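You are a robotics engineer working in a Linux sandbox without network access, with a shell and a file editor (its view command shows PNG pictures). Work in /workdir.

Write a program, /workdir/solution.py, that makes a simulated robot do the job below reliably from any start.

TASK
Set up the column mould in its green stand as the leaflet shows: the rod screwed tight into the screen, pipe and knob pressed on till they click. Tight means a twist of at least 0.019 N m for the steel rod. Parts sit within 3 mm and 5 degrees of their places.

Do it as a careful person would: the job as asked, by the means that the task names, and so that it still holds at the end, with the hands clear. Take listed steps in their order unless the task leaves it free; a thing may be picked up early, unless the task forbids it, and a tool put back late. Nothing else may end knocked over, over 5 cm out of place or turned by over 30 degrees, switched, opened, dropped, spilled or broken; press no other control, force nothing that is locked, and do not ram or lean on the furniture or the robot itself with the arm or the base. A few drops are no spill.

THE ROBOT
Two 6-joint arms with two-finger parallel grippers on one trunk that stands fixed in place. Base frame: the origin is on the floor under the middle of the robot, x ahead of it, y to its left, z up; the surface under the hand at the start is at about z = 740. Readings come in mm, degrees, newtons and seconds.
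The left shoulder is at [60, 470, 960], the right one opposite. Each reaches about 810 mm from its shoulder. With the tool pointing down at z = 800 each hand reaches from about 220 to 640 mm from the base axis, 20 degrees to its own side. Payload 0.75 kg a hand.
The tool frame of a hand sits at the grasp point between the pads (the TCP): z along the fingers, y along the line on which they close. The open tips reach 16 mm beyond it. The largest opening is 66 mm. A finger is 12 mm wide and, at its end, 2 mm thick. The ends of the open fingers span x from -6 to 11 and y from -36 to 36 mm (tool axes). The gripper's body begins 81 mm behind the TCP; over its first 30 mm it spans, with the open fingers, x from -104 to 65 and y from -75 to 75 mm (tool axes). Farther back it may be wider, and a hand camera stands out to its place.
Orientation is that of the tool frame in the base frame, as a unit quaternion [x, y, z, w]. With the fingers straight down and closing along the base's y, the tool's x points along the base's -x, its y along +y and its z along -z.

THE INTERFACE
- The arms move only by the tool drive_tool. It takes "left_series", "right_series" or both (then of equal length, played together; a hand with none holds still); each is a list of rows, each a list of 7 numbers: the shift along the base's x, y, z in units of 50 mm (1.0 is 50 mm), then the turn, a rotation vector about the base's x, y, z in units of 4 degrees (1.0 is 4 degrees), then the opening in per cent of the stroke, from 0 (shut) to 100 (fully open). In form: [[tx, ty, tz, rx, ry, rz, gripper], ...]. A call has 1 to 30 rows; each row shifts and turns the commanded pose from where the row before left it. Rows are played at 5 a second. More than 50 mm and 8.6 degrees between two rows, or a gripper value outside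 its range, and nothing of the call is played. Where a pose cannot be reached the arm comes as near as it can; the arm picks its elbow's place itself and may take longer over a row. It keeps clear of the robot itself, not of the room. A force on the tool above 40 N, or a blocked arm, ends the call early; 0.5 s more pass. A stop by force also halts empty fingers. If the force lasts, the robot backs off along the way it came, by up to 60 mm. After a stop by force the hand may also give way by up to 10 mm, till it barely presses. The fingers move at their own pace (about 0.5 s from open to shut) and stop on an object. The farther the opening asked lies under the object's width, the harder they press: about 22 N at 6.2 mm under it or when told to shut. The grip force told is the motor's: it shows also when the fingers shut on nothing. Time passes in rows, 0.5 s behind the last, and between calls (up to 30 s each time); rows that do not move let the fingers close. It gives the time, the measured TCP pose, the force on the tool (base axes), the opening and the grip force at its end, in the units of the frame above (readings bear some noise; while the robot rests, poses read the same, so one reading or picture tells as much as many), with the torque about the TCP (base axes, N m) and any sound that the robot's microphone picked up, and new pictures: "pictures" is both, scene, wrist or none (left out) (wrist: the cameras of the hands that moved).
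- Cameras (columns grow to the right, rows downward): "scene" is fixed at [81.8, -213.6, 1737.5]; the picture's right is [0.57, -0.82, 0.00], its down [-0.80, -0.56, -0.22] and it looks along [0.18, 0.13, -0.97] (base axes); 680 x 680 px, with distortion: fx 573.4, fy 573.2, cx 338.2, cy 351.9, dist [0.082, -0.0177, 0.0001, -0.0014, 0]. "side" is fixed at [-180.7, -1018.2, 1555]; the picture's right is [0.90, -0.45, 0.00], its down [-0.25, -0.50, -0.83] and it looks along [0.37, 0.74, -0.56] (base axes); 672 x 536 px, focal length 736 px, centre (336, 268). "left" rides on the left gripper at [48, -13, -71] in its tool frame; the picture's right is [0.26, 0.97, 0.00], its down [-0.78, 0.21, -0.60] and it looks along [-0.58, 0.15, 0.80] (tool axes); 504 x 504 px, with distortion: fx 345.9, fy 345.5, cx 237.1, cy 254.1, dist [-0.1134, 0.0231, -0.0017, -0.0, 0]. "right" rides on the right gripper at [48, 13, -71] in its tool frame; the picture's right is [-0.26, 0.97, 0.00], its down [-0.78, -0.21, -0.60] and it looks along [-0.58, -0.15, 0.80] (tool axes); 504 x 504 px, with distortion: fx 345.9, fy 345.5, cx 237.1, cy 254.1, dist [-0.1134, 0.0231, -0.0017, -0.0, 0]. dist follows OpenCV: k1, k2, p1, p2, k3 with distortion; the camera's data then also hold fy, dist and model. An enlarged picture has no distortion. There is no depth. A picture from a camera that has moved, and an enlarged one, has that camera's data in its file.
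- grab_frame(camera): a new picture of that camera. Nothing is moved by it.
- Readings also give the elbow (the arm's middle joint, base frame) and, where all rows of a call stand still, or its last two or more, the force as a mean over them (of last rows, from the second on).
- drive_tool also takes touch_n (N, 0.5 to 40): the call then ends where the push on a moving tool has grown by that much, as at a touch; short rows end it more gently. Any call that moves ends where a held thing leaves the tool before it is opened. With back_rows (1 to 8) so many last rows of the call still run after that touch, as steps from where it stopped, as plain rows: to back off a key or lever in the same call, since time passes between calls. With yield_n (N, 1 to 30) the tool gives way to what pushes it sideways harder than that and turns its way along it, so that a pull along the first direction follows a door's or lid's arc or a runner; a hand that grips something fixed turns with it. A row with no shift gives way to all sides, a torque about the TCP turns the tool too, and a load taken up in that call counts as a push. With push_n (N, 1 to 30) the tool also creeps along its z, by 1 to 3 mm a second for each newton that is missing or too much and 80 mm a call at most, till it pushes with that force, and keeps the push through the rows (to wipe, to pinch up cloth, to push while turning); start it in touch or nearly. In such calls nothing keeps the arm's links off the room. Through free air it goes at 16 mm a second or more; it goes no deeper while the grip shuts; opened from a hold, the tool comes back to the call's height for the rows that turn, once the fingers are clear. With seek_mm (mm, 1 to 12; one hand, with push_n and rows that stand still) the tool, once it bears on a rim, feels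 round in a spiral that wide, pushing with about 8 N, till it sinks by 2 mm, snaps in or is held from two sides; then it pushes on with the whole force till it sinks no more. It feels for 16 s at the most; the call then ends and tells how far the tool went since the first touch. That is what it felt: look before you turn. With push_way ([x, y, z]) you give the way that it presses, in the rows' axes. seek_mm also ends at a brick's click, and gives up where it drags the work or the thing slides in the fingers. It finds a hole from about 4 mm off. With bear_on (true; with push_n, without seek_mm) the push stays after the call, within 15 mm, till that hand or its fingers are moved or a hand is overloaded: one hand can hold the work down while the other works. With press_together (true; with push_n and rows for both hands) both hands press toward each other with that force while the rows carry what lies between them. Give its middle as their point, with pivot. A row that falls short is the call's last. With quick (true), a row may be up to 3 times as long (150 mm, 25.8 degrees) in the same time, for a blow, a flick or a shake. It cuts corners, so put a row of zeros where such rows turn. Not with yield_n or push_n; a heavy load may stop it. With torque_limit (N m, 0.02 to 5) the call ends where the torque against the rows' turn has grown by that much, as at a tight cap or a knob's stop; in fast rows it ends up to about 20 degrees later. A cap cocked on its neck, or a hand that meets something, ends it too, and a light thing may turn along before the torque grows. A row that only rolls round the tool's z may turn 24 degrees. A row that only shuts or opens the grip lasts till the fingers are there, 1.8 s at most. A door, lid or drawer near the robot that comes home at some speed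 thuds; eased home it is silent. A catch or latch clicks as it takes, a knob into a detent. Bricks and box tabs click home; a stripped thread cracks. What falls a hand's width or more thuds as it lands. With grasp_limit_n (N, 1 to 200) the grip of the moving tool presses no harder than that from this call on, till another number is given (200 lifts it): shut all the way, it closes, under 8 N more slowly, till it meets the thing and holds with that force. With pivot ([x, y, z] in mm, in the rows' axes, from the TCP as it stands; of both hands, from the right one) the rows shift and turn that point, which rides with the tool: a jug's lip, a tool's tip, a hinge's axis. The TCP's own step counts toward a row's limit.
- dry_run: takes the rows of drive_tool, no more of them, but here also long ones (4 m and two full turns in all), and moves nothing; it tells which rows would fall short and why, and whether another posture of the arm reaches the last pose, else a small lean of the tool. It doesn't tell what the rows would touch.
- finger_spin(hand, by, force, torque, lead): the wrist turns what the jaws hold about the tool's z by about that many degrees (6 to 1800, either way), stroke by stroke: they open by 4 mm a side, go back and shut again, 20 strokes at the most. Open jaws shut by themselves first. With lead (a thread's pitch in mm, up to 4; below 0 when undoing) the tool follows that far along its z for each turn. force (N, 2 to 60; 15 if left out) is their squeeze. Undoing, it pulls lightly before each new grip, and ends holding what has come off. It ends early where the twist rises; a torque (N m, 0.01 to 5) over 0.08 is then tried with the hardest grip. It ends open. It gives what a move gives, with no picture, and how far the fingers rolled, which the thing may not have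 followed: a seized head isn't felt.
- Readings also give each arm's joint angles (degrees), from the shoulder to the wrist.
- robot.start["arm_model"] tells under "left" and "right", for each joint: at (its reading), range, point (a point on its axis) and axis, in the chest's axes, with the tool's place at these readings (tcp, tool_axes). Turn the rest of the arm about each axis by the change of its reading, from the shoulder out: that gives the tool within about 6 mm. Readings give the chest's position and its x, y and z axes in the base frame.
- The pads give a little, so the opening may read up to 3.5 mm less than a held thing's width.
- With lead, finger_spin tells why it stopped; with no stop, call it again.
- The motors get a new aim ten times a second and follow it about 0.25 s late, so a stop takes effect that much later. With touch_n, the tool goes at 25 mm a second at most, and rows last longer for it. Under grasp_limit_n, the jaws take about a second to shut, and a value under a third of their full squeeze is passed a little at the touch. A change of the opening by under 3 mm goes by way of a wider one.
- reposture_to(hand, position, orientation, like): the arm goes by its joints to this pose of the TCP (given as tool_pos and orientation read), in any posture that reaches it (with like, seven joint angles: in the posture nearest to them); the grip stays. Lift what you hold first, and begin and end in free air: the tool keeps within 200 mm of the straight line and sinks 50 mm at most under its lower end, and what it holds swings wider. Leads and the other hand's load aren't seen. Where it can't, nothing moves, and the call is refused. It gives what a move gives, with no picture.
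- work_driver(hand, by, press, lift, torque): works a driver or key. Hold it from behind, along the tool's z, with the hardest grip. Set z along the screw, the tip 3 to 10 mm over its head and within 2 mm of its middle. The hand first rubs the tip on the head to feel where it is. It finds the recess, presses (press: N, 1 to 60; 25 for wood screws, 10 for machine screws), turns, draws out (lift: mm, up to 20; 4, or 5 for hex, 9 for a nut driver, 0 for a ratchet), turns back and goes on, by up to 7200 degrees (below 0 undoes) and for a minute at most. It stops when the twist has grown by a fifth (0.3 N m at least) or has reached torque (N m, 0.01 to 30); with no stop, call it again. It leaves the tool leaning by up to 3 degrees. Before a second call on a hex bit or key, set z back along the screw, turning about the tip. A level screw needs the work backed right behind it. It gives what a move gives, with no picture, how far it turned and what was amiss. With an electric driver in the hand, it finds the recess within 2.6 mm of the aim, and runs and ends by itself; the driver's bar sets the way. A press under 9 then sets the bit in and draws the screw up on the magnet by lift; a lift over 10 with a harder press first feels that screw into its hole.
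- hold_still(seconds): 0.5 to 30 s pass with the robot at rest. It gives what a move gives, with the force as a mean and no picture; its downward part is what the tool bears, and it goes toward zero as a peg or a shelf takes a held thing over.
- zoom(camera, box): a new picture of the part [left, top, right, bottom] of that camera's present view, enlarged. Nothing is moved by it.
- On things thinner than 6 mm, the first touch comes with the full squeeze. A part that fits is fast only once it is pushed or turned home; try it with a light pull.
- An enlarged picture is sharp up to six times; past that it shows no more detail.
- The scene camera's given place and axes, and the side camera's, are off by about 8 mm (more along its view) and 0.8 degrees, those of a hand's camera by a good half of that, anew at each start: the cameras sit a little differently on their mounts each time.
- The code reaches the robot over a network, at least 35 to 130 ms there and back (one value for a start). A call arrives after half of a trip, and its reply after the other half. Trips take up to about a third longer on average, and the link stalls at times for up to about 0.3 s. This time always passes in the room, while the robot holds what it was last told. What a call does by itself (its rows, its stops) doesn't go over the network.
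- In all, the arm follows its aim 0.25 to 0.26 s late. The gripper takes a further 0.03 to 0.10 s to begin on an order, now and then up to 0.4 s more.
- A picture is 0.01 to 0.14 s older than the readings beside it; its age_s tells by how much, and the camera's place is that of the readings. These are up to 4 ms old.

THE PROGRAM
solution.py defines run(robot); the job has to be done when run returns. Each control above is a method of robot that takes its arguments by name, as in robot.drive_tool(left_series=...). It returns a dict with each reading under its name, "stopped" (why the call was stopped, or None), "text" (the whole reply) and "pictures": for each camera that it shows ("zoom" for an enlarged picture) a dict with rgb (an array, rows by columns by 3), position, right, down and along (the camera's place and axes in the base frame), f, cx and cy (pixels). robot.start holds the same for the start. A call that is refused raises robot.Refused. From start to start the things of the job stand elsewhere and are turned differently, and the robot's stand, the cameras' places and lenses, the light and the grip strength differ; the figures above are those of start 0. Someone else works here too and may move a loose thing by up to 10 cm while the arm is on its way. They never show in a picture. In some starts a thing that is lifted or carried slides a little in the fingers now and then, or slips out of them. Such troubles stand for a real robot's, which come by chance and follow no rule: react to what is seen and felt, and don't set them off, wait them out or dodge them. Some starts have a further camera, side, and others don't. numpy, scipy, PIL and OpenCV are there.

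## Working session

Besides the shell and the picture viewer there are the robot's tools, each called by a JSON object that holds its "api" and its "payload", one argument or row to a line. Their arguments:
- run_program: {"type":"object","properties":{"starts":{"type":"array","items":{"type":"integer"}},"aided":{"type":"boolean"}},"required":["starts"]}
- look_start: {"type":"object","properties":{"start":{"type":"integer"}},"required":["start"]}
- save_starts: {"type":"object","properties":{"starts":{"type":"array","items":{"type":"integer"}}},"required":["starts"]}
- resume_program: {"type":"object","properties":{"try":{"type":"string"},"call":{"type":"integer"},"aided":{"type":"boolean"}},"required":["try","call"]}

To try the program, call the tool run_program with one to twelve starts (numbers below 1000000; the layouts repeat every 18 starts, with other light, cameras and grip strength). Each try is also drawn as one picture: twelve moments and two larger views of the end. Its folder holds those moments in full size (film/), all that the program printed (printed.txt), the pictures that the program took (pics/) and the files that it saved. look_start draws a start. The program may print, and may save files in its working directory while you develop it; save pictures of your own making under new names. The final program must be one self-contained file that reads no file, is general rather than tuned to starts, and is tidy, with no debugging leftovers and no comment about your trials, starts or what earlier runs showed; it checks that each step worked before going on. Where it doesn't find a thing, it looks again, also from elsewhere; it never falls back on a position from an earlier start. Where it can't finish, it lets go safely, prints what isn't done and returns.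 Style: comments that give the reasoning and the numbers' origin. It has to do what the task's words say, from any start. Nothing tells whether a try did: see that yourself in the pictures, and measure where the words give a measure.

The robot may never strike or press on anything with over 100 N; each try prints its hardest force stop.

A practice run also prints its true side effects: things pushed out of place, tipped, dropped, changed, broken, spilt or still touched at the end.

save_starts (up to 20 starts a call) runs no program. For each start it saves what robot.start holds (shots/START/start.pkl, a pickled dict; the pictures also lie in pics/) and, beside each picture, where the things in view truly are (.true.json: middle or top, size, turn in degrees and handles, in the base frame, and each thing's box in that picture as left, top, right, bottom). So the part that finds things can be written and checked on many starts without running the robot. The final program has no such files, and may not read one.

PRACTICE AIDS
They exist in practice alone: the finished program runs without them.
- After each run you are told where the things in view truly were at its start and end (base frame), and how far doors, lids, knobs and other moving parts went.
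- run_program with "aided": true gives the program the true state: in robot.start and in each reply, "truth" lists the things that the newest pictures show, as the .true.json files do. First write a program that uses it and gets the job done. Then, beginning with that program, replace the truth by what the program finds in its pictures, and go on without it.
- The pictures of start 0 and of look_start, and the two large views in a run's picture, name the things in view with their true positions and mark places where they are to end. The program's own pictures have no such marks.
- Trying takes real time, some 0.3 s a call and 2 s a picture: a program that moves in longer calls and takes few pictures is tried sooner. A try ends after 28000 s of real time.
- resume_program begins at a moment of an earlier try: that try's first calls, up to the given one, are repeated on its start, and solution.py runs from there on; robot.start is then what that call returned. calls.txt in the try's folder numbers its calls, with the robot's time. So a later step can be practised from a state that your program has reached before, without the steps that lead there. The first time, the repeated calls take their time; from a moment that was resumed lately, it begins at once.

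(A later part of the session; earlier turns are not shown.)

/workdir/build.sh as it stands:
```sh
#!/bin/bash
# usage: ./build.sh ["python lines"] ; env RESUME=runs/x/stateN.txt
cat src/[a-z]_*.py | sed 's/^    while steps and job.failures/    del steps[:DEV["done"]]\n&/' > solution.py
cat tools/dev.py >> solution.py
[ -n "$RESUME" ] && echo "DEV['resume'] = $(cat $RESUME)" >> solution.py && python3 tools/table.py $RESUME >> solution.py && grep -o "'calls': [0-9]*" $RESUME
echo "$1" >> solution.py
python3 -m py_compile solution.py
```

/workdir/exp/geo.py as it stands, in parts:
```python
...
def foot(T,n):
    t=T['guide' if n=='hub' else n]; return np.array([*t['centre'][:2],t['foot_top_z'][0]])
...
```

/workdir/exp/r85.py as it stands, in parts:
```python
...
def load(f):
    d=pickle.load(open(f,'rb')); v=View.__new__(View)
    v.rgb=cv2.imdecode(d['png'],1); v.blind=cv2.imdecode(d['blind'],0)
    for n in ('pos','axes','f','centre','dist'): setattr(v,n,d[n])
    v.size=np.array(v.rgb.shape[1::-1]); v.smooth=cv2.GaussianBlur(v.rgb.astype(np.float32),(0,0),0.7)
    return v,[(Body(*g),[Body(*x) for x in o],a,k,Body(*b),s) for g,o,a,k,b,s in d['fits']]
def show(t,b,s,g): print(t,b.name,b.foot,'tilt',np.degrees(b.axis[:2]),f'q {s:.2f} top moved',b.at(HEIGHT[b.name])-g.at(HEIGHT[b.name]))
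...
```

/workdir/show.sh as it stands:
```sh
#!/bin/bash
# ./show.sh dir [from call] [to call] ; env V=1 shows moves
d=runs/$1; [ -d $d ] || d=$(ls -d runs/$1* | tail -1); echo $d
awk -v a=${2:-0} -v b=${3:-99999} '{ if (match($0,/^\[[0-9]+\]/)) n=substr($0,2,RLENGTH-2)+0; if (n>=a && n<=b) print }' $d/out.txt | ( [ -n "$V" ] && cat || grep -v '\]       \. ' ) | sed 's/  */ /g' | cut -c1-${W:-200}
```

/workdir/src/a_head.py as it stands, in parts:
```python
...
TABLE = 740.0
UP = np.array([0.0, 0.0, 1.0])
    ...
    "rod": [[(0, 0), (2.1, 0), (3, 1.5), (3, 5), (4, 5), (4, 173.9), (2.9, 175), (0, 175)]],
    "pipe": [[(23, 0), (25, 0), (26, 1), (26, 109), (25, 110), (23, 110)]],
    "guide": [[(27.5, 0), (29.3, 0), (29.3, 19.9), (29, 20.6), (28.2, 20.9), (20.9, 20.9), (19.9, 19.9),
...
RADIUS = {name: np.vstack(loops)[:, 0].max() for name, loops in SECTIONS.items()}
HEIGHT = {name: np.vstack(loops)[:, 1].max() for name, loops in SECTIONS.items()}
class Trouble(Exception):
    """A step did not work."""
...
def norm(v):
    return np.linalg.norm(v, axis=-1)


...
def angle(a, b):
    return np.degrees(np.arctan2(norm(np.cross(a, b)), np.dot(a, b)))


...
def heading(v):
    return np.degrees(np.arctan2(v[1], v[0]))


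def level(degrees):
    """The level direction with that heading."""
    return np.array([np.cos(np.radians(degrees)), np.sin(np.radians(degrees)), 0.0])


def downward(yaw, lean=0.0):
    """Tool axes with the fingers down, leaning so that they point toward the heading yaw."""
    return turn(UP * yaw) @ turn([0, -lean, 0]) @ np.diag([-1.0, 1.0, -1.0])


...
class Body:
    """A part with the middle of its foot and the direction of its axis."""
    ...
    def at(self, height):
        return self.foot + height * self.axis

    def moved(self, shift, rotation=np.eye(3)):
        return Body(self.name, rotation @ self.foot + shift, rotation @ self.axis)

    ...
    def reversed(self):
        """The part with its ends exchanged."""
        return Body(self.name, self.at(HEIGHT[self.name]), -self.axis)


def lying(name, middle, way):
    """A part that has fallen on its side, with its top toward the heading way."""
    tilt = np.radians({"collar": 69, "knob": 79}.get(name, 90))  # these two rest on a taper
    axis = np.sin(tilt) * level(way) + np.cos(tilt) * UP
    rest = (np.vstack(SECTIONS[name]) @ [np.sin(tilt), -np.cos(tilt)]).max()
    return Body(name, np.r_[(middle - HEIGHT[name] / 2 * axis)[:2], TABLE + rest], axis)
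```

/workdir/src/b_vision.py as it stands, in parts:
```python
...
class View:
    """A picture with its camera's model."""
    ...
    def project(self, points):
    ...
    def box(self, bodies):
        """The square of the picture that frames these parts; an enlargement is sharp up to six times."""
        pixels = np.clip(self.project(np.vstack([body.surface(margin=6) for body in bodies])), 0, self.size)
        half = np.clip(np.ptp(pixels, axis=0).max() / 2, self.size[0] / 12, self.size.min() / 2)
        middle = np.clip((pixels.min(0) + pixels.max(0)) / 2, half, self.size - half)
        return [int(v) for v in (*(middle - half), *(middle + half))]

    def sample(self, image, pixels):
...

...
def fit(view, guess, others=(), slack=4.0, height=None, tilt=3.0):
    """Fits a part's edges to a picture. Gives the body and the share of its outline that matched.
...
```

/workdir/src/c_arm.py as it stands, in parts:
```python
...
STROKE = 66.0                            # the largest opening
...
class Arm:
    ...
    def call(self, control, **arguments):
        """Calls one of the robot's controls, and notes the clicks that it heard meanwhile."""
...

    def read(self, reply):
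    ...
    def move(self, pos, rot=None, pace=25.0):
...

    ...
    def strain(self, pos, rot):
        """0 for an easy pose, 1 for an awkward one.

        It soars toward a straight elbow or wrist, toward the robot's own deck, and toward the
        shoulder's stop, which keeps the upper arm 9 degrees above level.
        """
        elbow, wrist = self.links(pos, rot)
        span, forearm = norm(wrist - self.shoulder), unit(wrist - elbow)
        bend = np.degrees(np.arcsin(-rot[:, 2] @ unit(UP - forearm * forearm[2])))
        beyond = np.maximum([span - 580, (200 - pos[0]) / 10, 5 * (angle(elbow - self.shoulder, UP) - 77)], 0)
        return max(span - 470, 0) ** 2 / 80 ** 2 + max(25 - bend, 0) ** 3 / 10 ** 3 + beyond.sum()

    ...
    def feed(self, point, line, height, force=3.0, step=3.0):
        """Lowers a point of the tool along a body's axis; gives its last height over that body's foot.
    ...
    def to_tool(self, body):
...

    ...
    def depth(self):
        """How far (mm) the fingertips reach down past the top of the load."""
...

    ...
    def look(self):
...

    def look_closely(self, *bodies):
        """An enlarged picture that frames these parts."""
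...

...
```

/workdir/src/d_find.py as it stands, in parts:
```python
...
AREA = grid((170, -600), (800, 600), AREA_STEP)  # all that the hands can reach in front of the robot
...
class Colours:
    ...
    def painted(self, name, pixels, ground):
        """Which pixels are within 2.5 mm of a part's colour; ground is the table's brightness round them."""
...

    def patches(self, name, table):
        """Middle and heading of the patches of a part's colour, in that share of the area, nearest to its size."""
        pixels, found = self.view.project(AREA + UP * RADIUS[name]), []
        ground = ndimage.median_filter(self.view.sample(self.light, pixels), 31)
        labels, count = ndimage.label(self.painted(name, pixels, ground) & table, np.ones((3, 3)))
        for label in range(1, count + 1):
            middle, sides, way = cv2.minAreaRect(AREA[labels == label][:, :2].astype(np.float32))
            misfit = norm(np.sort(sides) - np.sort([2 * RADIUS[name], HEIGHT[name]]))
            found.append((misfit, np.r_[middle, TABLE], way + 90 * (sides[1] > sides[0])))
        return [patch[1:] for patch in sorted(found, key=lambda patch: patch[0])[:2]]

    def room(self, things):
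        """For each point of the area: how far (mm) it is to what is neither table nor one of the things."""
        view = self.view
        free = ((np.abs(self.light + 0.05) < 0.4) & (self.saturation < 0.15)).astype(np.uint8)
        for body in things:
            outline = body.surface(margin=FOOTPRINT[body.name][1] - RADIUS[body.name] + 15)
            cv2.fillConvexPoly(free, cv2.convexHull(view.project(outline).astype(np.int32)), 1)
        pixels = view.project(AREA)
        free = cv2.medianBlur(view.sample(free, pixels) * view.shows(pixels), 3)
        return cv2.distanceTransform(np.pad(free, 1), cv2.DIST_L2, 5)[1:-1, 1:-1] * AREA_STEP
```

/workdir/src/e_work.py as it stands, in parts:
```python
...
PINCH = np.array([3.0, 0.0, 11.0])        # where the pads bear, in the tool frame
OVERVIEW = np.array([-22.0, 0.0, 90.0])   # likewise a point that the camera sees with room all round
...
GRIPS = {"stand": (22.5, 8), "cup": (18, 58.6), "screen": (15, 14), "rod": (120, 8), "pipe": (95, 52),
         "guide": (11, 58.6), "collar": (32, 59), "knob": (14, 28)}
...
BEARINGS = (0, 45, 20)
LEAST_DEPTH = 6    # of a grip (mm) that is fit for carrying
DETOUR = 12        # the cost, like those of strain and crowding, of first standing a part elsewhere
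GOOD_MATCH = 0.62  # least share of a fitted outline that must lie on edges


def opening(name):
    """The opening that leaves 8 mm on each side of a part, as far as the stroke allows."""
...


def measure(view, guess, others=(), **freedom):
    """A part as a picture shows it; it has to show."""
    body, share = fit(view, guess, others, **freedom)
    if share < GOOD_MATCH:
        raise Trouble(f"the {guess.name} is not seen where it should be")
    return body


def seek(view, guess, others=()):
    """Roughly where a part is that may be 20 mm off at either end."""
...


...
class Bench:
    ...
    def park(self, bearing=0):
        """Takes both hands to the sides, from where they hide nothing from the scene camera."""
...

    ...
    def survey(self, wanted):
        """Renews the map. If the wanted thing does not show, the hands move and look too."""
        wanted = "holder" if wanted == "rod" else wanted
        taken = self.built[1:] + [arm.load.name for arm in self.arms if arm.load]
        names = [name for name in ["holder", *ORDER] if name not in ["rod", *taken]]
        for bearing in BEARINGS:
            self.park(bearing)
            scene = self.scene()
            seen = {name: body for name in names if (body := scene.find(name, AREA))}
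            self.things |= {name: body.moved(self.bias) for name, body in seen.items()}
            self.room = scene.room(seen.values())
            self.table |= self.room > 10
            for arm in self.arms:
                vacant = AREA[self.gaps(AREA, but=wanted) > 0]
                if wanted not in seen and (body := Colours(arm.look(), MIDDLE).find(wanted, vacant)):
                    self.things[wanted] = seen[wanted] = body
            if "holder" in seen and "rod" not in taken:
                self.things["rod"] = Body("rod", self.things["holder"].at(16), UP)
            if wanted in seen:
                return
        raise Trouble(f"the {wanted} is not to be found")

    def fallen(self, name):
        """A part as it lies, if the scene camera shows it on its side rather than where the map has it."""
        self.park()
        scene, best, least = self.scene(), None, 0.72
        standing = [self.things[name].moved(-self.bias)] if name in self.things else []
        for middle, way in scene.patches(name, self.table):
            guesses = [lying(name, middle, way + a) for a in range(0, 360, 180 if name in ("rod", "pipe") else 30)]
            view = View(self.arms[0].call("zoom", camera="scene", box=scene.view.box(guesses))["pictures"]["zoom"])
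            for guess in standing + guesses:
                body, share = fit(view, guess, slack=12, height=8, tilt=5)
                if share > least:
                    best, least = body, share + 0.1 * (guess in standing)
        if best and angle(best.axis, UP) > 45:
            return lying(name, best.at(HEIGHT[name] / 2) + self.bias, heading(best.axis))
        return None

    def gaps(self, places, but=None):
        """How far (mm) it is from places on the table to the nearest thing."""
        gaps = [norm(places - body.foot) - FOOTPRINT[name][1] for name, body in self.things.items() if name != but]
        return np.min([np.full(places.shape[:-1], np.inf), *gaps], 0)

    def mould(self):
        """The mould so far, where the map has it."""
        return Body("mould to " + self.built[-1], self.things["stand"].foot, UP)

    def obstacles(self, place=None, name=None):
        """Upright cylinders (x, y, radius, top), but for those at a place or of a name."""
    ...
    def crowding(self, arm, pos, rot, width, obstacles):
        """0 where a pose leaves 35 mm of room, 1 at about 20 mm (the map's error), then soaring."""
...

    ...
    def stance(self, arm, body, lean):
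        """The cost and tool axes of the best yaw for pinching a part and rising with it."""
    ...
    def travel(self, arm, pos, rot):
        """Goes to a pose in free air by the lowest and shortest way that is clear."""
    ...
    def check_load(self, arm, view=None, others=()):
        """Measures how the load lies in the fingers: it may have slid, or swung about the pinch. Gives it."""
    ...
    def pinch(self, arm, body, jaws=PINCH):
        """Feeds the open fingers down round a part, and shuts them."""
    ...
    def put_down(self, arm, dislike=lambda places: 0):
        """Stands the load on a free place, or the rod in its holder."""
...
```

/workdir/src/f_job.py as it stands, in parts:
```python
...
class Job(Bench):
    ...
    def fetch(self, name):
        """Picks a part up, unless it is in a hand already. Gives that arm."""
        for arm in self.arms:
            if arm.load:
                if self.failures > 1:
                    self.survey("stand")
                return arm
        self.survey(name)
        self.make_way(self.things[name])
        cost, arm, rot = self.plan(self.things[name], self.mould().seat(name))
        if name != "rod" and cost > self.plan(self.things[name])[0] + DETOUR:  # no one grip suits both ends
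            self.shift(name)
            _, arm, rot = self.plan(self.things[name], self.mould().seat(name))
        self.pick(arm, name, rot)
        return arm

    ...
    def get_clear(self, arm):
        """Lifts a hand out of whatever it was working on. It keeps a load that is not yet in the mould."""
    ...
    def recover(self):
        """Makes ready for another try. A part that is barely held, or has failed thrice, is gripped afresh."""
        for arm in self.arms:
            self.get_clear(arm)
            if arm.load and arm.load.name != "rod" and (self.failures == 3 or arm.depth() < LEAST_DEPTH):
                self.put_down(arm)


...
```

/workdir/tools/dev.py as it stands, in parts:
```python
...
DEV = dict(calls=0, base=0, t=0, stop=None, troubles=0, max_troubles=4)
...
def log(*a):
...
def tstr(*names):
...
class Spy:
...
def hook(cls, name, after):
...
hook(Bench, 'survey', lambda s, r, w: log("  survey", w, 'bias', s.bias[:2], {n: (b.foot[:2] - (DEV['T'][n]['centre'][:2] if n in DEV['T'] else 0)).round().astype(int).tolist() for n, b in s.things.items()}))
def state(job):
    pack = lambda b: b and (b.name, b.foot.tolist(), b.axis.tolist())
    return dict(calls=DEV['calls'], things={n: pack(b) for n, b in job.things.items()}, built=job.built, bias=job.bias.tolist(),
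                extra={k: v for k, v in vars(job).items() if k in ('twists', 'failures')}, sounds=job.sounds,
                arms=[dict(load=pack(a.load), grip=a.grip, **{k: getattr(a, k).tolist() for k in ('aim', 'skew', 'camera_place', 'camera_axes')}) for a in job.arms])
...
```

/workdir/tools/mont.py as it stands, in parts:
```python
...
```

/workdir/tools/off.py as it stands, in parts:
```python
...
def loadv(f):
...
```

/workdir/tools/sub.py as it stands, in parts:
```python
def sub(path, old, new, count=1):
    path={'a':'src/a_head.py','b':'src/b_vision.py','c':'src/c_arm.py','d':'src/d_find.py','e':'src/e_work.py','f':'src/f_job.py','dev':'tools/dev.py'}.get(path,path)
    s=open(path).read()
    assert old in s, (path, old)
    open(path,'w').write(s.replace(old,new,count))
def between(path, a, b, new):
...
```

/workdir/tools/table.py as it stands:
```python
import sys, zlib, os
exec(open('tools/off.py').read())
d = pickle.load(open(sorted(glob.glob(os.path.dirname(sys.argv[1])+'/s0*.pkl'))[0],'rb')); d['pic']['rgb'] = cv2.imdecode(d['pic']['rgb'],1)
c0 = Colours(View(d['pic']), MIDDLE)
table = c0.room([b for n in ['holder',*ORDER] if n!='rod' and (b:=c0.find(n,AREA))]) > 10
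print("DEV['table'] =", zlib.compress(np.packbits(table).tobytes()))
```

View /workdir/tmp/a.png

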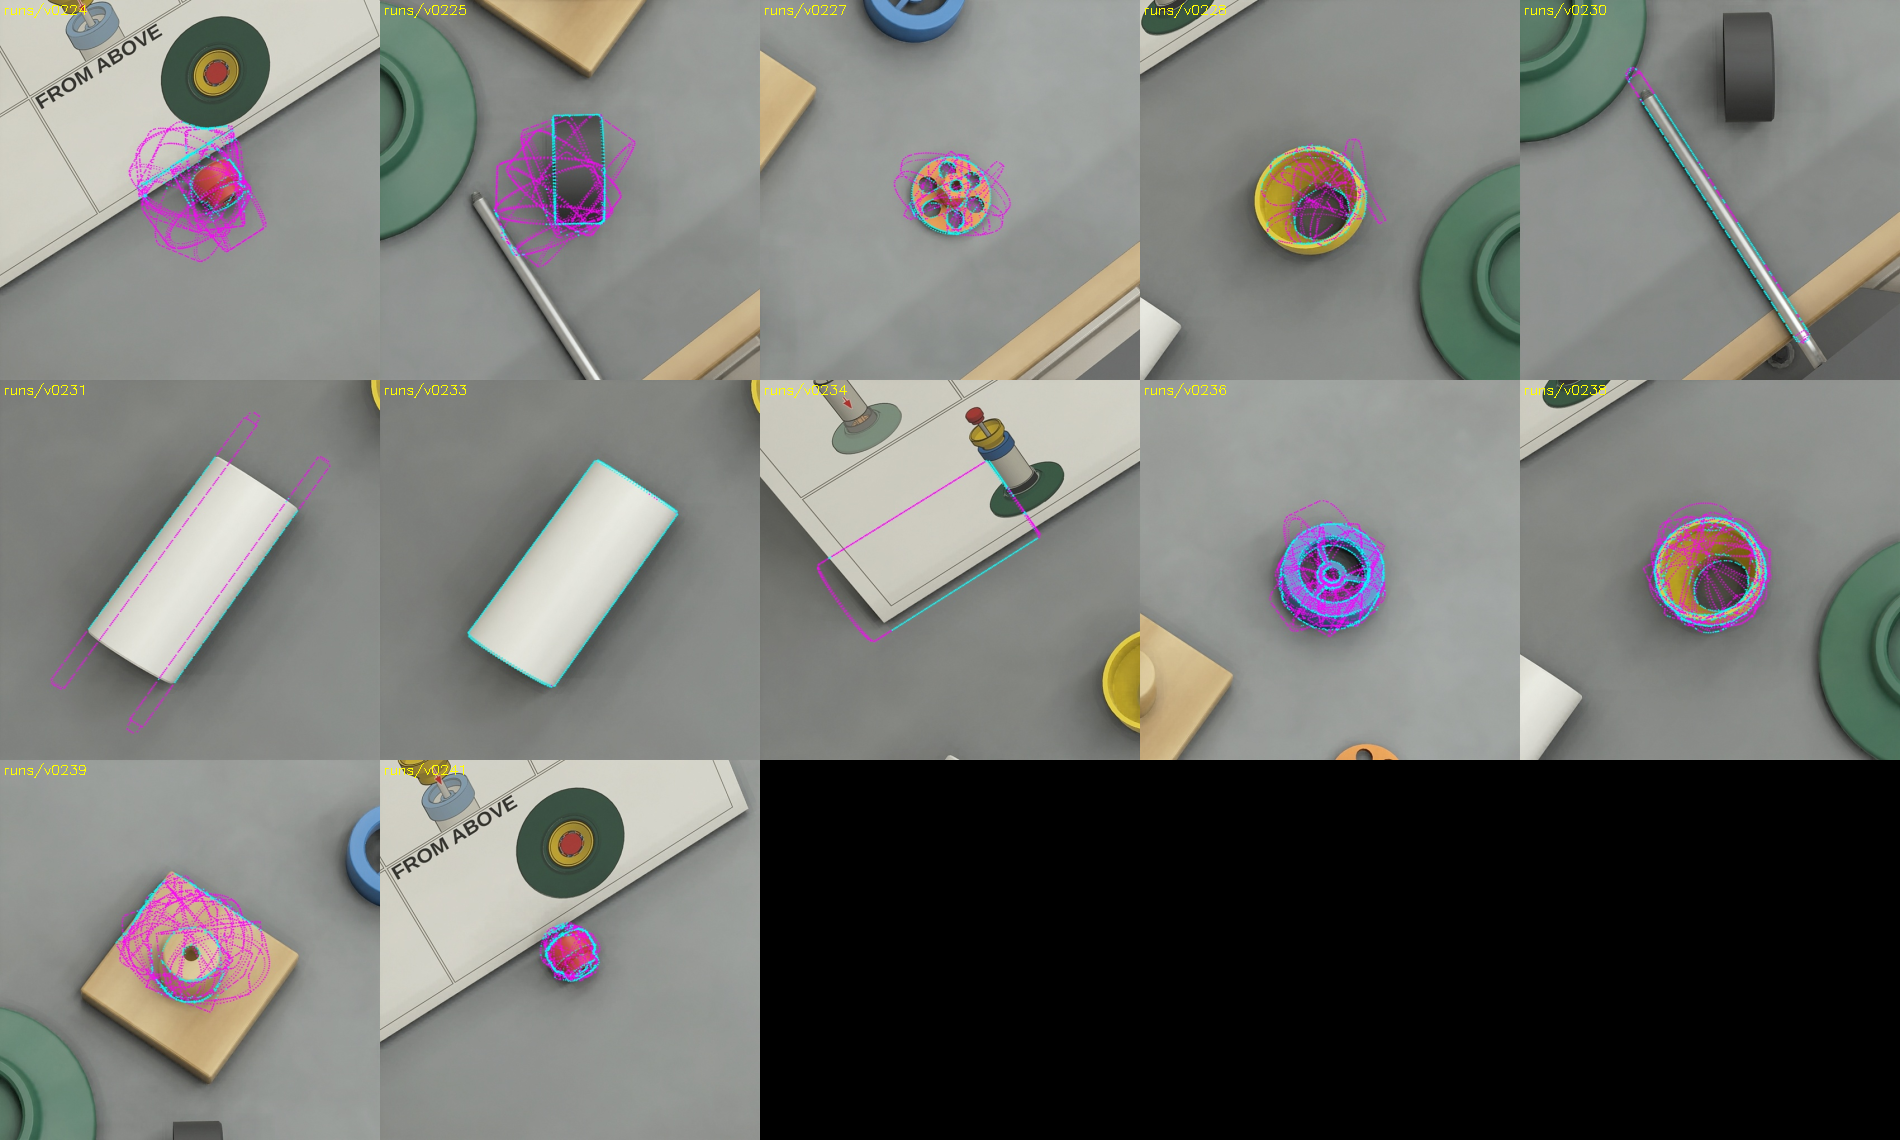

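```bash
cd /workdir && python3 - <<'E'
exec(open('tools/sub.py').read())
sub('a','''    "pipe": [[(23''','''    "thread": [[(0, 0), (2.1, 0), (3, 1.5), (3, 5), (4, 5), (4, 12), (0, 12)]],  # the rod's lower end
    "pipe": [[(23''')
between('e','    def fallen(self','    def gaps(self','''    def fallen(self, name):
        """A part as it lies, if the scene camera shows it on its side rather than where the map has it."""
        def enlarged(*bodies):
            return View(self.arms[0].call("zoom", camera="scene", box=scene.view.box(bodies))["pictures"]["zoom"])

        self.park()
        scene, best, least = self.scene(), None, GOOD_MATCH
        standing = [self.things[name].moved(-self.bias)] if name in self.things else []
        for middle, way in scene.patches(name, self.table):
            guesses = [lying(name, middle, way + a) for a in range(0, 360, 180 if name in LONG else 30)]
            view = enlarged(*guesses)
            for guess in standing + guesses:
                body, share = fit(view, guess, slack=12, height=8, tilt=5)
                share += 0.1 * (guess in standing)
                if share > least:
                    best, least = body, share
        if not best or angle(best.axis, UP) < 45:
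            return None
        if name == "rod":  # only its thread tells its ends apart
            ends = [Body("thread", rod.foot, rod.axis) for rod in (best, best.reversed())]
            end, _ = max((fit(enlarged(end), end, slack=20, tilt=0.2) for end in ends), key=lambda found: found[1])
            best = Body(name, end.foot, end.axis)
        return lying(name, best.at(HEIGHT[name] / 2) + self.bias, heading(best.axis))

''')
sub('e','LEAST_DEPTH = 6 ','LONG = ("rod", "pipe")\nLEAST_DEPTH = 6 ')
open('src/e_work.py','a').write('''
    def stand_up(self, body):
        """Pinches a fallen part from its top end with a leaning hand, which then leans over the other way."""
        name, height, options = body.name, GRIPS[body.name][0], []
        self.things.pop(name, None)
        upright = Body(name, self.things["holder"].at(16) if name == "rod" else np.r_[body.foot[:2], TABLE], UP)
        # Leaning back by over 45 degrees, the hand's motor hangs lower than the foot of a short part.
        tilt, back = round(angle(body.axis, UP)), 75 if name in LONG else 45
        ends = [body, body.reversed()] if name == "pipe" else [body]
        for arm, part, lean in product(self.arms, ends, range(45, tilt - back - 1, -10)):
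            rot = downward(heading(-part.axis), lean)
            pos = part.at(height) - rot @ PINCH
            cost = arm.strain(pos, rot) + self.crowding(arm, pos, rot, opening(name), self.obstacles())
            cost += (angle((arm.shoulder - pos) * [1, 1, 0], part.axis * [1, 1, 0]) / 120) ** 8
            options.append((cost + self.stance(arm, upright, lean - tilt)[0], arm, part, lean, rot))
        cost, arm, body, lean, rot = min(options, key=lambda option: option[0])
        if cost > HOPELESS:
            raise Trouble(f"the {name} has fallen where no hand can stand it up")
        arm.grip = STROKE
        self.travel(arm, body.at(height) + UP * RADIUS[name] - rot @ OVERVIEW, rot)
        for rise in (35, 15):
            body = seek(arm.look(), body)
            body = measure(arm.look_closely(body), body)
            arm.grip, rot = opening(name), downward(heading(-body.axis), lean)
            arm.move(body.at(height) + UP * (RADIUS[name] + rise) - rot @ PINCH, rot, pace=10)
        # The fingertips' corners meet the table while the pads are still 3 mm over the thin rod's axis.
        self.pinch(arm, Body(name, body.at(height) - UP * (height - 2 * (name == "rod")), UP))
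        arm.load = arm.to_tool(body)
        arm.move(arm.pos + UP * (height + 30), pace=10)
        self.check_load(arm)
        self.put_down(arm)
''')
sub('e','GOOD_MATCH = 0.62 ','HOPELESS = 30      # likewise that of a pose at which the hand touches something\nGOOD_MATCH = 0.62 ')
sub('c','''        It soars toward a straight elbow or wrist, toward the robot's own deck, and toward the
        shoulder's stop, which keeps the upper arm 9 degrees above level.''','''        It soars toward a straight elbow or wrist, toward the robot's own deck, toward the wrist's stop
        at 126 degrees, and toward the shoulder's, which keeps the upper arm 9 degrees above level.''')
sub('c','''        beyond = np.maximum([span - 580, (200 - pos[0]) / 10, 5 * (angle(elbow - self.shoulder, UP) - 77)], 0)
''','''        beyond = np.maximum([span - 580, (200 - pos[0]) / 10, angle(forearm, rot[:, 2]) - 118,
                             5 * (angle(elbow - self.shoulder, UP) - 77)], 0)
''')
sub('f','''        self.survey(name)
        self.make_way''','''        if self.failures and (body := self.fallen(name)):
            self.stand_up(body)
        self.survey(name)
        self.make_way''')
sub('f','''        """Makes ready for another try. A part that is barely held, or has failed thrice, is gripped afresh."""
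        for arm in self.arms:
            self.get_clear(arm)
            if arm.load and arm.load.name != "rod" and (self.failures == 3 or arm.depth() < LEAST_DEPTH):
                self.put_down(arm)''','''        """Makes ready for another try. A part that is badly held, or has failed thrice, is gripped afresh."""
        for arm in self.arms:
            self.get_clear(arm)
            if arm.load:
                afresh = arm.load.name != "rod" and (self.failures == 3 or arm.depth() < LEAST_DEPTH)
                if afresh or arm.lean() < -20:
                    self.put_down(arm)''')
sub('dev','def state(job)','''hook(Bench, 'fallen', lambda s, b, name: log('  FALLEN', name, b and (b.at(HEIGHT[name] / 2), round(heading(b.axis))), tstr(name)))
def state(job)''')
E
cat > exp/fallen.py <<'E'
def run(robot):
    robot = Spy(robot); job = Job(robot); job.survey("stand"); job.failures = 1
    for name in DEV['names']:
        try:
            if b := job.fallen(name):
                job.stand_up(b)
                job.survey(name)
                log('STOOD', tstr(name))
        except Trouble as t:
            log('STANDFAIL', name, t)
            for a in job.arms:
                job.get_clear(a)
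            if any(a.load for a in job.arms): return
E
RESUME=runs/059_start6/state1.txt ./build.sh "DEV['names']=['pipe','collar','rod']
$(cat exp/fallen.py)"
```

```text
'calls': 215
```

{"api": "resume_program", "payload": {
  "try": "059_start6",
  "call": 215,
  "aided": true
}}

```text
start 6: the program ran to its end; ended at 445 s after 94 calls; force stops 0; side effects: none; picture: runs/061_start6/film.png
truly, at the start (base frame, mm): iron stand middle [594.0, -55.0, 752.0], turned -89.0 degrees; end cup middle [405.0, -169.0, 753.0], turned -85.0 degrees; flower screen middle [361.0, -268.0, 751.0], turned 102.0 degrees; rod guide middle [411.0, -350.0, 750.0], turned 75.0 degrees; pouring collar middle [458.0, 69.0, 760.0], turned 126.0 degrees; steel rod middle [562.0, -225.0, 843.0], turned -116.0 degrees; mould pipe middle [527.0, 183.0, 795.0], turned -100.0 degrees; pull knob middle [596.0, -375.0, 751.0], turned -19.0 degrees; rod holder middle [562.0, -225.0, 764.0], turned -116.0 degrees
truly, at the end (base frame, mm): iron stand middle [594.0, -55.0, 752.0], turned -89.0 degrees; end cup middle [404.0, -111.0, 753.0], turned -88.0 degrees; flower screen middle [350.0, -262.0, 751.0], turned 102.0 degrees; rod guide middle [424.0, -274.0, 750.0], turned 74.0 degrees; pouring collar middle [384.0, 142.0, 760.0], turned 26.0 degrees; steel rod middle [495.0, -105.0, 744.0], turned -168.0 degrees; mould pipe middle [377.0, 352.0, 795.0], turned -116.0 degrees; pull knob middle [582.0, -340.0, 751.0], turned -7.0 degrees; rod holder middle [562.0, -225.0, 764.0], turned -116.0 degrees
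```

```bash
cd /workdir; W=150 ./show.sh 061 | awk '!/ q 0\.[0-5]/' | cut -c1-150
```

```text
runs/061_start6
[218] survey stand bias [4.5 0.9] {'holder': [11, -8], 'stand': [6, -8], 'cup': [11, -9], 'screen': [12, -10], 'guide': [10, -8], 'collar': [1, -9], '
[220] fit pipe [487.5 168. 754.7] tilt [-24.3 51.9] q 1.00 n 332 moved [ 3.9 1.2 -11.3] | pipe [459.0, 227.0] z730.0 t90 y-155.0
[220] fit pipe [440.9 267.7 753.3] tilt [ 24.3 -51.9] q 1.00 n 334 moved [ 4.2 1.4 -12.7] | pipe [459.0, 227.0] z730.0 t90 y-155.0
[221] FALLEN pipe (array([468.7, 218.7, 766. ]), 115) pipe [459.0, 227.0] z730.0 t90 y-155.0
[225] fit pipe [496. 184.6 766.4] tilt [-28.9 49.5] q 0.95 n 155 moved [ 4.1 15.7 0.4] | pipe [459.0, 227.0] z730.0 t90 y-155.0
[225] fit pipe [496. 184.7 766.4] tilt [-28.9 49.5] q 0.94 n 156 moved [ 4. 15.8 0.4] | pipe [459.0, 227.0] z730.0 t90 y-155.0
[225] fit pipe [496. 184.6 766.4] tilt [-28.9 49.5] q 0.95 n 155 moved [ 4. 15.8 0.4] | pipe [459.0, 227.0] z730.0 t90 y-155.0
[225] fit pipe [496. 184.6 766.4] tilt [-28.9 49.5] q 0.94 n 155 moved [ 4.1 15.7 0.4] | pipe [459.0, 227.0] z730.0 t90 y-155.0
[225] fit pipe [496. 184.5 766.4] tilt [-28.9 49.5] q 0.94 n 158 moved [ 4.1 15.7 0.4] | pipe [459.0, 227.0] z730.0 t90 y-155.0
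[225] fit pipe [496. 184.5 766.4] tilt [-28.9 49.5] q 0.94 n 158 moved [ 4.1 15.7 0.4] | pipe [459.0, 227.0] z730.0 t90 y-155.0
[225] fit pipe [496. 184.6 766.4] tilt [-28.9 49.5] q 0.95 n 155 moved [ 4. 15.7 0.4] | pipe [459.0, 227.0] z730.0 t90 y-155.0
[226] fit pipe [495.4 184.7 765.7] tilt [-28.9 49.5] q 1.00 n 289 moved [-0.6 0.1 -0.7] | pipe [459.0, 227.0] z730.0 t90 y-155.0
[228] fit pipe [492.6 183.5 766.2] tilt [-29. 49.4] q 0.99 n 205 moved [-2.8 -1.1 0.6] | pipe [459.0, 227.0] z730.0 t90 y-155.0
[228] fit pipe [492.6 183.5 766.2] tilt [-29. 49.4] q 0.99 n 205 moved [-2.8 -1.1 0.5] | pipe [459.0, 227.0] z730.0 t90 y-155.0
[228] fit pipe [492.6 183.5 766.2] tilt [-29. 49.4] q 0.99 n 205 moved [-2.8 -1.1 0.5] | pipe [459.0, 227.0] z730.0 t90 y-155.0
[228] fit pipe [492.6 183.5 766.2] tilt [-29. 49.4] q 0.99 n 205 moved [-2.8 -1.2 0.6] | pipe [459.0, 227.0] z730.0 t90 y-155.0
[228] fit pipe [492.6 183.5 766.2] tilt [-29. 49.4] q 0.99 n 205 moved [-2.8 -1.2 0.6] | pipe [459.0, 227.0] z730.0 t90 y-155.0
[228] fit pipe [492.6 183.5 766.2] tilt [-29. 49.4] q 0.99 n 205 moved [-2.8 -1.2 0.6] | pipe [459.0, 227.0] z730.0 t90 y-155.0
[228] fit pipe [492.6 183.5 766.2] tilt [-29. 49.4] q 0.99 n 205 moved [-2.8 -1.1 0.6] | pipe [459.0, 227.0] z730.0 t90 y-155.0
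[229] fit pipe [491.8 183.8 765.9] tilt [-29. 49.4] q 1.00 n 290 moved [-0.7 0.3 -0.3] | pipe [459.0, 227.0] z730.0 t90 y-155.0
[238] feed pipe to 95: 94.4 n 8 miss [-2.4 0.7] push -0.9 | pipe [459.0, 227.0] z730.0 t90 y-155.0
[240] grip left 0 -> 50.0
[242] fit pipe [496.9 183.5 887.8] tilt [-29.3 49.2] q 0.92 n 197 moved [ 2.1 -0.1 0.3] | pipe [463.0, 228.0] z852.0 t90 y-155.0
[242] load pipe pinch [ 0.5 -0.1 1. ] h 96.5 axis [65. 0.] w 50.0
[245] fit pipe [382.2 361.9 769.1] tilt [ 0.4 -0.3] q 0.99 n 200 moved [-0.1 -0. 0. ] | pipe [381.0, 356.0] z766.0 t7 y-116.0
[245] load pipe pinch [ 0.4 -0.1 1. ] h 96.5 axis [65. 0.1] w 50.0
[252] feed pipe to -30: 1.8 n 5 miss [0.3 0.1] push 7.0 | pipe [383.0, 355.0] z739.0 t6 y-116.0
[253] grip left 66 -> 66.0
[258] survey pipe bias [4.5 0.9] {'holder': [11, -8], 'stand': [6, -8], 'cup': [11, -9], 'screen': [12, -10], 'guide': [10, -8], 'collar': [1, -9], 'k
[258] STOOD pipe [377.0, 352.0] z740.0 t0 y-116.0
[260] fit collar [423.6 10.8 735.5] tilt [-41.6 34. ] q 1.00 n 214 moved [ 10.5 6.3 -22.8] | collar [398.0, 30.0] z725.0 t69 y110.0
[260] FALLEN collar (array([413.7, 23.4, 765.4]), 141) collar [398.0, 30.0] z725.0 t69 y110.0
[265] fit collar [419.6 30.3 754.7] tilt [-44.3 29.7] q 1.00 n 167 moved [-8.3 18.6 -3.6] | collar [398.0, 30.0] z725.0 t69 y110.0
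[265] fit collar [419.6 30.3 754.6] tilt [-44.3 29.6] q 1.00 n 167 moved [-8.3 18.6 -3.7] | collar [398.0, 30.0] z725.0 t69 y110.0
[265] fit collar [419.6 30.2 754.5] tilt [-44.1 29.7] q 1.00 n 167 moved [-8.3 18.5 -3.8] | collar [398.0, 30.0] z725.0 t69 y110.0
[265] fit collar [419.6 30.2 754.7] tilt [-44.2 29.8] q 1.00 n 165 moved [-8.4 18.5 -3.6] | collar [398.0, 30.0] z725.0 t69 y110.0
[265] fit collar [419.6 30.2 754.8] tilt [-44.2 29.8] q 1.00 n 168 moved [-8.4 18.5 -3.5] | collar [398.0, 30.0] z725.0 t69 y110.0
[265] fit collar [419.6 30.3 754.9] tilt [-44.3 29.7] q 1.00 n 166 moved [-8.4 18.6 -3.4] | collar [398.0, 30.0] z725.0 t69 y110.0
[265] fit collar [419.6 30.3 754.8] tilt [-44.3 29.6] q 1.00 n 166 moved [-8.3 18.6 -3.5] | collar [398.0, 30.0] z725.0 t69 y110.0
[266] fit collar [419.4 30.5 754.1] tilt [-44.4 29.4] q 0.99 n 232 moved [-0.2 0.2 -0.6] | collar [398.0, 30.0] z725.0 t69 y110.0
[268] fit collar [418.5 26.6 755.5] tilt [-44.5 29.5] q 1.00 n 187 moved [-0.9 -3.8 1.3] | collar [398.0, 30.0] z725.0 t69 y110.0
[268] fit collar [418.6 26.6 755.3] tilt [-44.5 29.4] q 1.00 n 187 moved [-0.8 -3.8 1.2] | collar [398.0, 30.0] z725.0 t69 y110.0
[268] fit collar [418.6 26.6 755.3] tilt [-44.5 29.4] q 1.00 n 188 moved [-0.8 -3.8 1.2] | collar [398.0, 30.0] z725.0 t69 y110.0
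[268] fit collar [418.6 26.6 755.4] tilt [-44.4 29.5] q 1.00 n 189 moved [-0.9 -3.9 1.2] | collar [398.0, 30.0] z725.0 t69 y110.0
[268] fit collar [418.5 26.6 755.5] tilt [-44.5 29.5] q 1.00 n 189 moved [-0.9 -3.9 1.4] | collar [398.0, 30.0] z725.0 t69 y110.0
[268] fit collar [418.5 26.6 755.6] tilt [-44.5 29.5] q 1.00 n 189 moved [-0.9 -3.8 1.4] | collar [398.0, 30.0] z725.0 t69 y110.0
[268] fit collar [418.6 26.7 755.5] tilt [-44.5 29.4] q 1.00 n 187 moved [-0.9 -3.8 1.3] | collar [398.0, 30.0] z725.0 t69 y110.0
[269] fit collar [418.1 26.9 755.2] tilt [-44.4 29.5] q 0.97 n 235 moved [-0.5 0.2 -0.3] | collar [398.0, 30.0] z725.0 t69 y110.0
[283] feed collar to 32: 31.0 n 13 miss [ 0.1 -0.2] push -2.6 | collar [398.0, 30.0] z725.0 t69 y110.0
[284] grip left 0 -> 56.2
[286] fit collar [417.8 28.6 810.7] tilt [-44.6 28.6] q 0.98 n 167 moved [ 1. -0.1 0.8] | collar [398.0, 33.0] z780.0 t68 y111.0
[286] load collar pinch [ 1.6 -0.4 1.6] h 32.1 axis [43.8 0.1] w 56.2
[290] fit collar [384.3 152.4 767.9] tilt [-2.7 -2.7] q 0.99 n 168 moved [ 1.4 1.4 -0.3] | collar [382.0, 144.0] z768.0 t3 y26.0
[290] load collar pinch [ 1.7 -0.3 1.4] h 32.4 axis [40.3 -0.1] w 55.6
[297] feed collar to -30: -0.8 n 5 miss [ 2.4 -0.9] push 7.8 | collar [385.0, 142.0] z738.0 t4 y26.0
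[298] grip left 66 -> 65.8
[304] survey collar bias [4.5 0.9] {'holder': [11, -8], 'stand': [6, -8], 'cup': [11, -9], 'screen': [12, -10], 'guide': [10, -8], 'knob': [10, -7], '
[304] STOOD collar [384.0, 142.0] z740.0 t0 y26.0
[306] fit rod [479.3 -31.4 741.9] tilt [ 12.2 -56. ] q 0.60 n 338 moved [-1.5 -4.3 -2.1] | rod [495.0, -105.0] z740.0 t90 y-168.0
[307] fit rod [689.5 15.6 742.2] tilt [ -0. -57.3] q 0.79 n 348 moved [ 4.5 0.6 -1.8] | rod [495.0, -105.0] z740.0 t90 y-168.0
[307] fit rod [ 689.3 -159.4 744.1] tilt [-0.2 57.3] q 0.81 n 340 moved [4.3 0.6 0.1] | rod [495.0, -105.0] z740.0 t90 y-168.0
[309] FALLEN rod (array([694.1, -62.3, 744. ]), 90) rod [495.0, -105.0] z740.0 t90 y-168.0
[309] STANDFAIL rod the rod has fallen where no hand can stand it up
```

```bash
cd /workdir && python3 - <<'E'
exec(open('tools/off.py').read())
ims=[]
for f in ['runs/061_start6/v0306.pkl','runs/061_start6/v0307.pkl','runs/060_start7/v0230.pkl']:
    v=loadv(f); ims.append(cv2.resize(v.rgb[...,::-1],(640,640)))
cv2.imwrite('tmp/a.png',np.hstack(ims))
E
```

```text
(no output)
```

View /workdir/tmp/a.png

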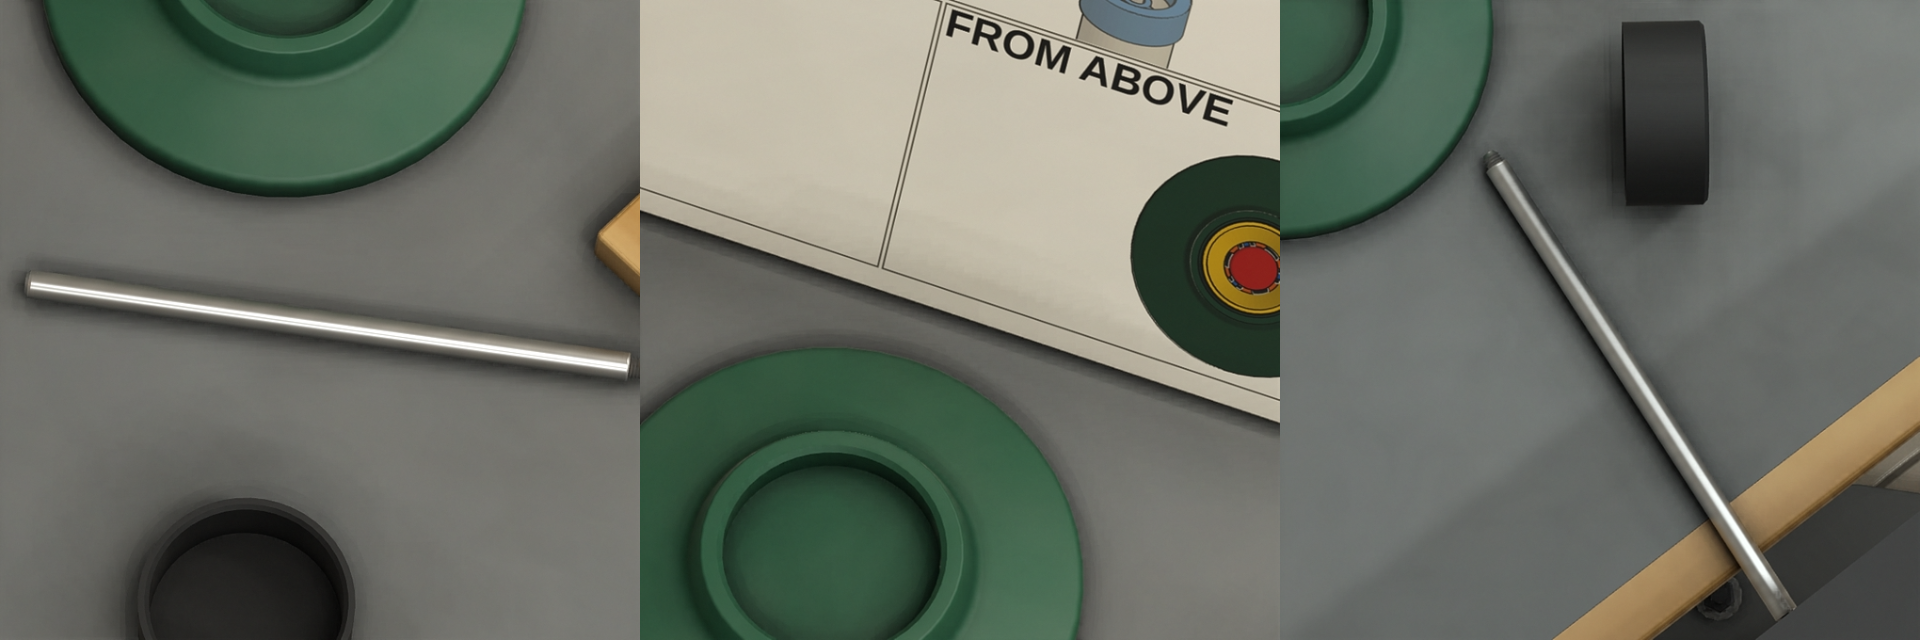

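```bash
cd /workdir && python3 - <<'E'
exec(open('tools/sub.py').read())
between('d','    def patches(self','    def room(self','''    def patches(self, name, table):
        """Middle and heading of each patch of a lying part's colour and rough size, in that share of the area."""
        pixels, size = self.view.project(AREA + UP * RADIUS[name]), np.sort([2 * RADIUS[name], HEIGHT[name]])
        ground = ndimage.median_filter(self.view.sample(self.light, pixels), 31)
        labels, count = ndimage.label(self.painted(name, pixels, ground) & table, np.ones((3, 3)))
        boxes = [cv2.minAreaRect(AREA[labels == i + 1][:, :2].astype(np.float32)) for i in range(count)]
        return [(np.r_[middle, TABLE], way + 90 * (sides[1] > sides[0])) for middle, sides, way in boxes
                if norm(np.sort(sides) - size) < 12 + 0.27 * size[1]]

''')
sub('e','self.room > 10','self.room > 15')
sub('e','''        scene, best, least = self.scene(), None, GOOD_MATCH
''','''        scene, best, least = self.scene(), None, FAINT_MATCH if name == "rod" else GOOD_MATCH
''')
sub('e','''that must lie on edges
''','''that must lie on edges
FAINT_MATCH = 0.4  # the same for a lying rod, whose outline fades into its shadow
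''')
sub('e','''def measure(view, guess, others=(), **freedom):
    """A part as a picture shows it; it has to show."""
    body, share = fit(view, guess, others, **freedom)
    if share < GOOD_MATCH:''','''def measure(view, guess, others=(), least=GOOD_MATCH, **freedom):
    """A part as a picture shows it; it has to show."""
    body, share = fit(view, guess, others, **freedom)
    if share < least:''')
sub('e','''            body = measure(arm.look_closely(body), body)
''','''            body = measure(arm.look_closely(body), body, least=FAINT_MATCH if name == "rod" else GOOD_MATCH)
''')
between('e',"        # The fingertips' corners meet","        arm.load = arm.to_tool(body)\n        arm.move(arm.pos + UP * (height + 30)",'''        plumb = Body(name, body.at(height) - UP * height, UP)  # stands where it is to be pinched
        if name == "rod":  # so thin that the fingertips must feel for the table
            short = UP * (arm.feed(PINCH, plumb, height - 25, force=1) - height)
            body, plumb = body.moved(short), plumb.moved(short)
        self.pinch(arm, plumb)
''')
E
RESUME=runs/059_start6/state1.txt ./build.sh "DEV['names']=['rod']
$(cat exp/fallen.py)"
```

```text
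'calls': 215
```

{"api": "resume_program", "payload": {
  "try": "059_start6",
  "call": 215,
  "aided": true
}}

```text
start 6: the program ran to its end; ended at 305 s after 9 calls; force stops 0; side effects: none; picture: runs/062_start6/film.png
truly, at the start (base frame, mm): iron stand middle [594.0, -55.0, 752.0], turned -89.0 degrees; end cup middle [405.0, -169.0, 753.0], turned -85.0 degrees; flower screen middle [361.0, -268.0, 751.0], turned 102.0 degrees; rod guide middle [411.0, -350.0, 750.0], turned 75.0 degrees; pouring collar middle [458.0, 69.0, 760.0], turned 126.0 degrees; steel rod middle [562.0, -225.0, 843.0], turned -116.0 degrees; mould pipe middle [527.0, 183.0, 795.0], turned -100.0 degrees; pull knob middle [596.0, -375.0, 751.0], turned -19.0 degrees; rod holder middle [562.0, -225.0, 764.0], turned -116.0 degrees
truly, at the end (base frame, mm): iron stand middle [594.0, -55.0, 752.0], turned -89.0 degrees; end cup middle [404.0, -111.0, 753.0], turned -88.0 degrees; flower screen middle [350.0, -262.0, 751.0], turned 102.0 degrees; rod guide middle [424.0, -274.0, 750.0], turned 74.0 degrees; pouring collar middle [398.0, 30.0, 765.0], turned 110.0 degrees; steel rod middle [495.0, -105.0, 744.0], turned -168.0 degrees; mould pipe middle [459.0, 227.0, 766.0], turned -155.0 degrees; pull knob middle [582.0, -340.0, 751.0], turned -7.0 degrees; rod holder middle [562.0, -225.0, 764.0], turned -116.0 degrees
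```

```bash
cd /workdir; W=150 ./show.sh 062 | awk '{k=$1 $2 $3; if (k==p && $2=="fit") {c++; if(c>1) next} else c=0; p=k; print}' | cut -c1-150;  python3 tools/mont.py tmp/a.png 4 480 runs/062_start6/v*.jpg
```

```text
runs/062_start6
[218] survey stand bias [4.5 0.9] {'holder': [11, -8], 'stand': [6, -8], 'cup': [11, -10], 'screen': [12, -10], 'guide': [10, -8], 'collar': [1, -9], 
[220] fit rod [ 568.8 -233.6 756. ] tilt [0. 0.] q 0.00 n 0 moved [0. 0. 0.] | rod [495.0, -105.0] z740.0 t90 y-168.0
[220] fit rod [ 215.1 -112.7 743.3] tilt [-0.6 57.3] q 0.48 n 356 moved [-4.9 -0.2 -0.7] | rod [495.0, -105.0] z740.0 t90 y-168.0
[221] fit rod [ 568.8 -233.6 756. ] tilt [0. 0.] q 0.00 n 0 moved [0. 0. 0.] | rod [495.0, -105.0] z740.0 t90 y-168.0
[221] fit rod [ 516.1 -200.5 742.3] tilt [-12.2 56. ] q 0.60 n 346 moved [-2.6 -2.5 -1.7] | rod [495.0, -105.0] z740.0 t90 y-168.0
[222] fit rod [ 568.8 -233.6 756. ] tilt [0. 0.] q 0.00 n 0 moved [0. 0. 0.] | rod [495.0, -105.0] z740.0 t90 y-168.0
[222] fit rod [689.1 -2.9 743. ] tilt [ 0.1 -57.3] q 0.72 n 345 moved [ 4.1 -2.9 -1. ] | rod [495.0, -105.0] z740.0 t90 y-168.0
[223] fit thread [ 688.5 -165. 746.9] tilt [-0.2 57.3] q 0.47 n 36 moved [-0.6 9.4 2.2] | 
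[224] fit thread [689.2 7. 745.9] tilt [ 0.2 -57.3] q 0.43 n 43 moved [0.7 6.4 1.8] | 
[224] FALLEN rod (array([692.6, -76.6, 744. ]), 90) rod [495.0, -105.0] z740.0 t90 y-168.0
[224] STANDFAIL rod the rod has fallen where no hand can stand it up
```

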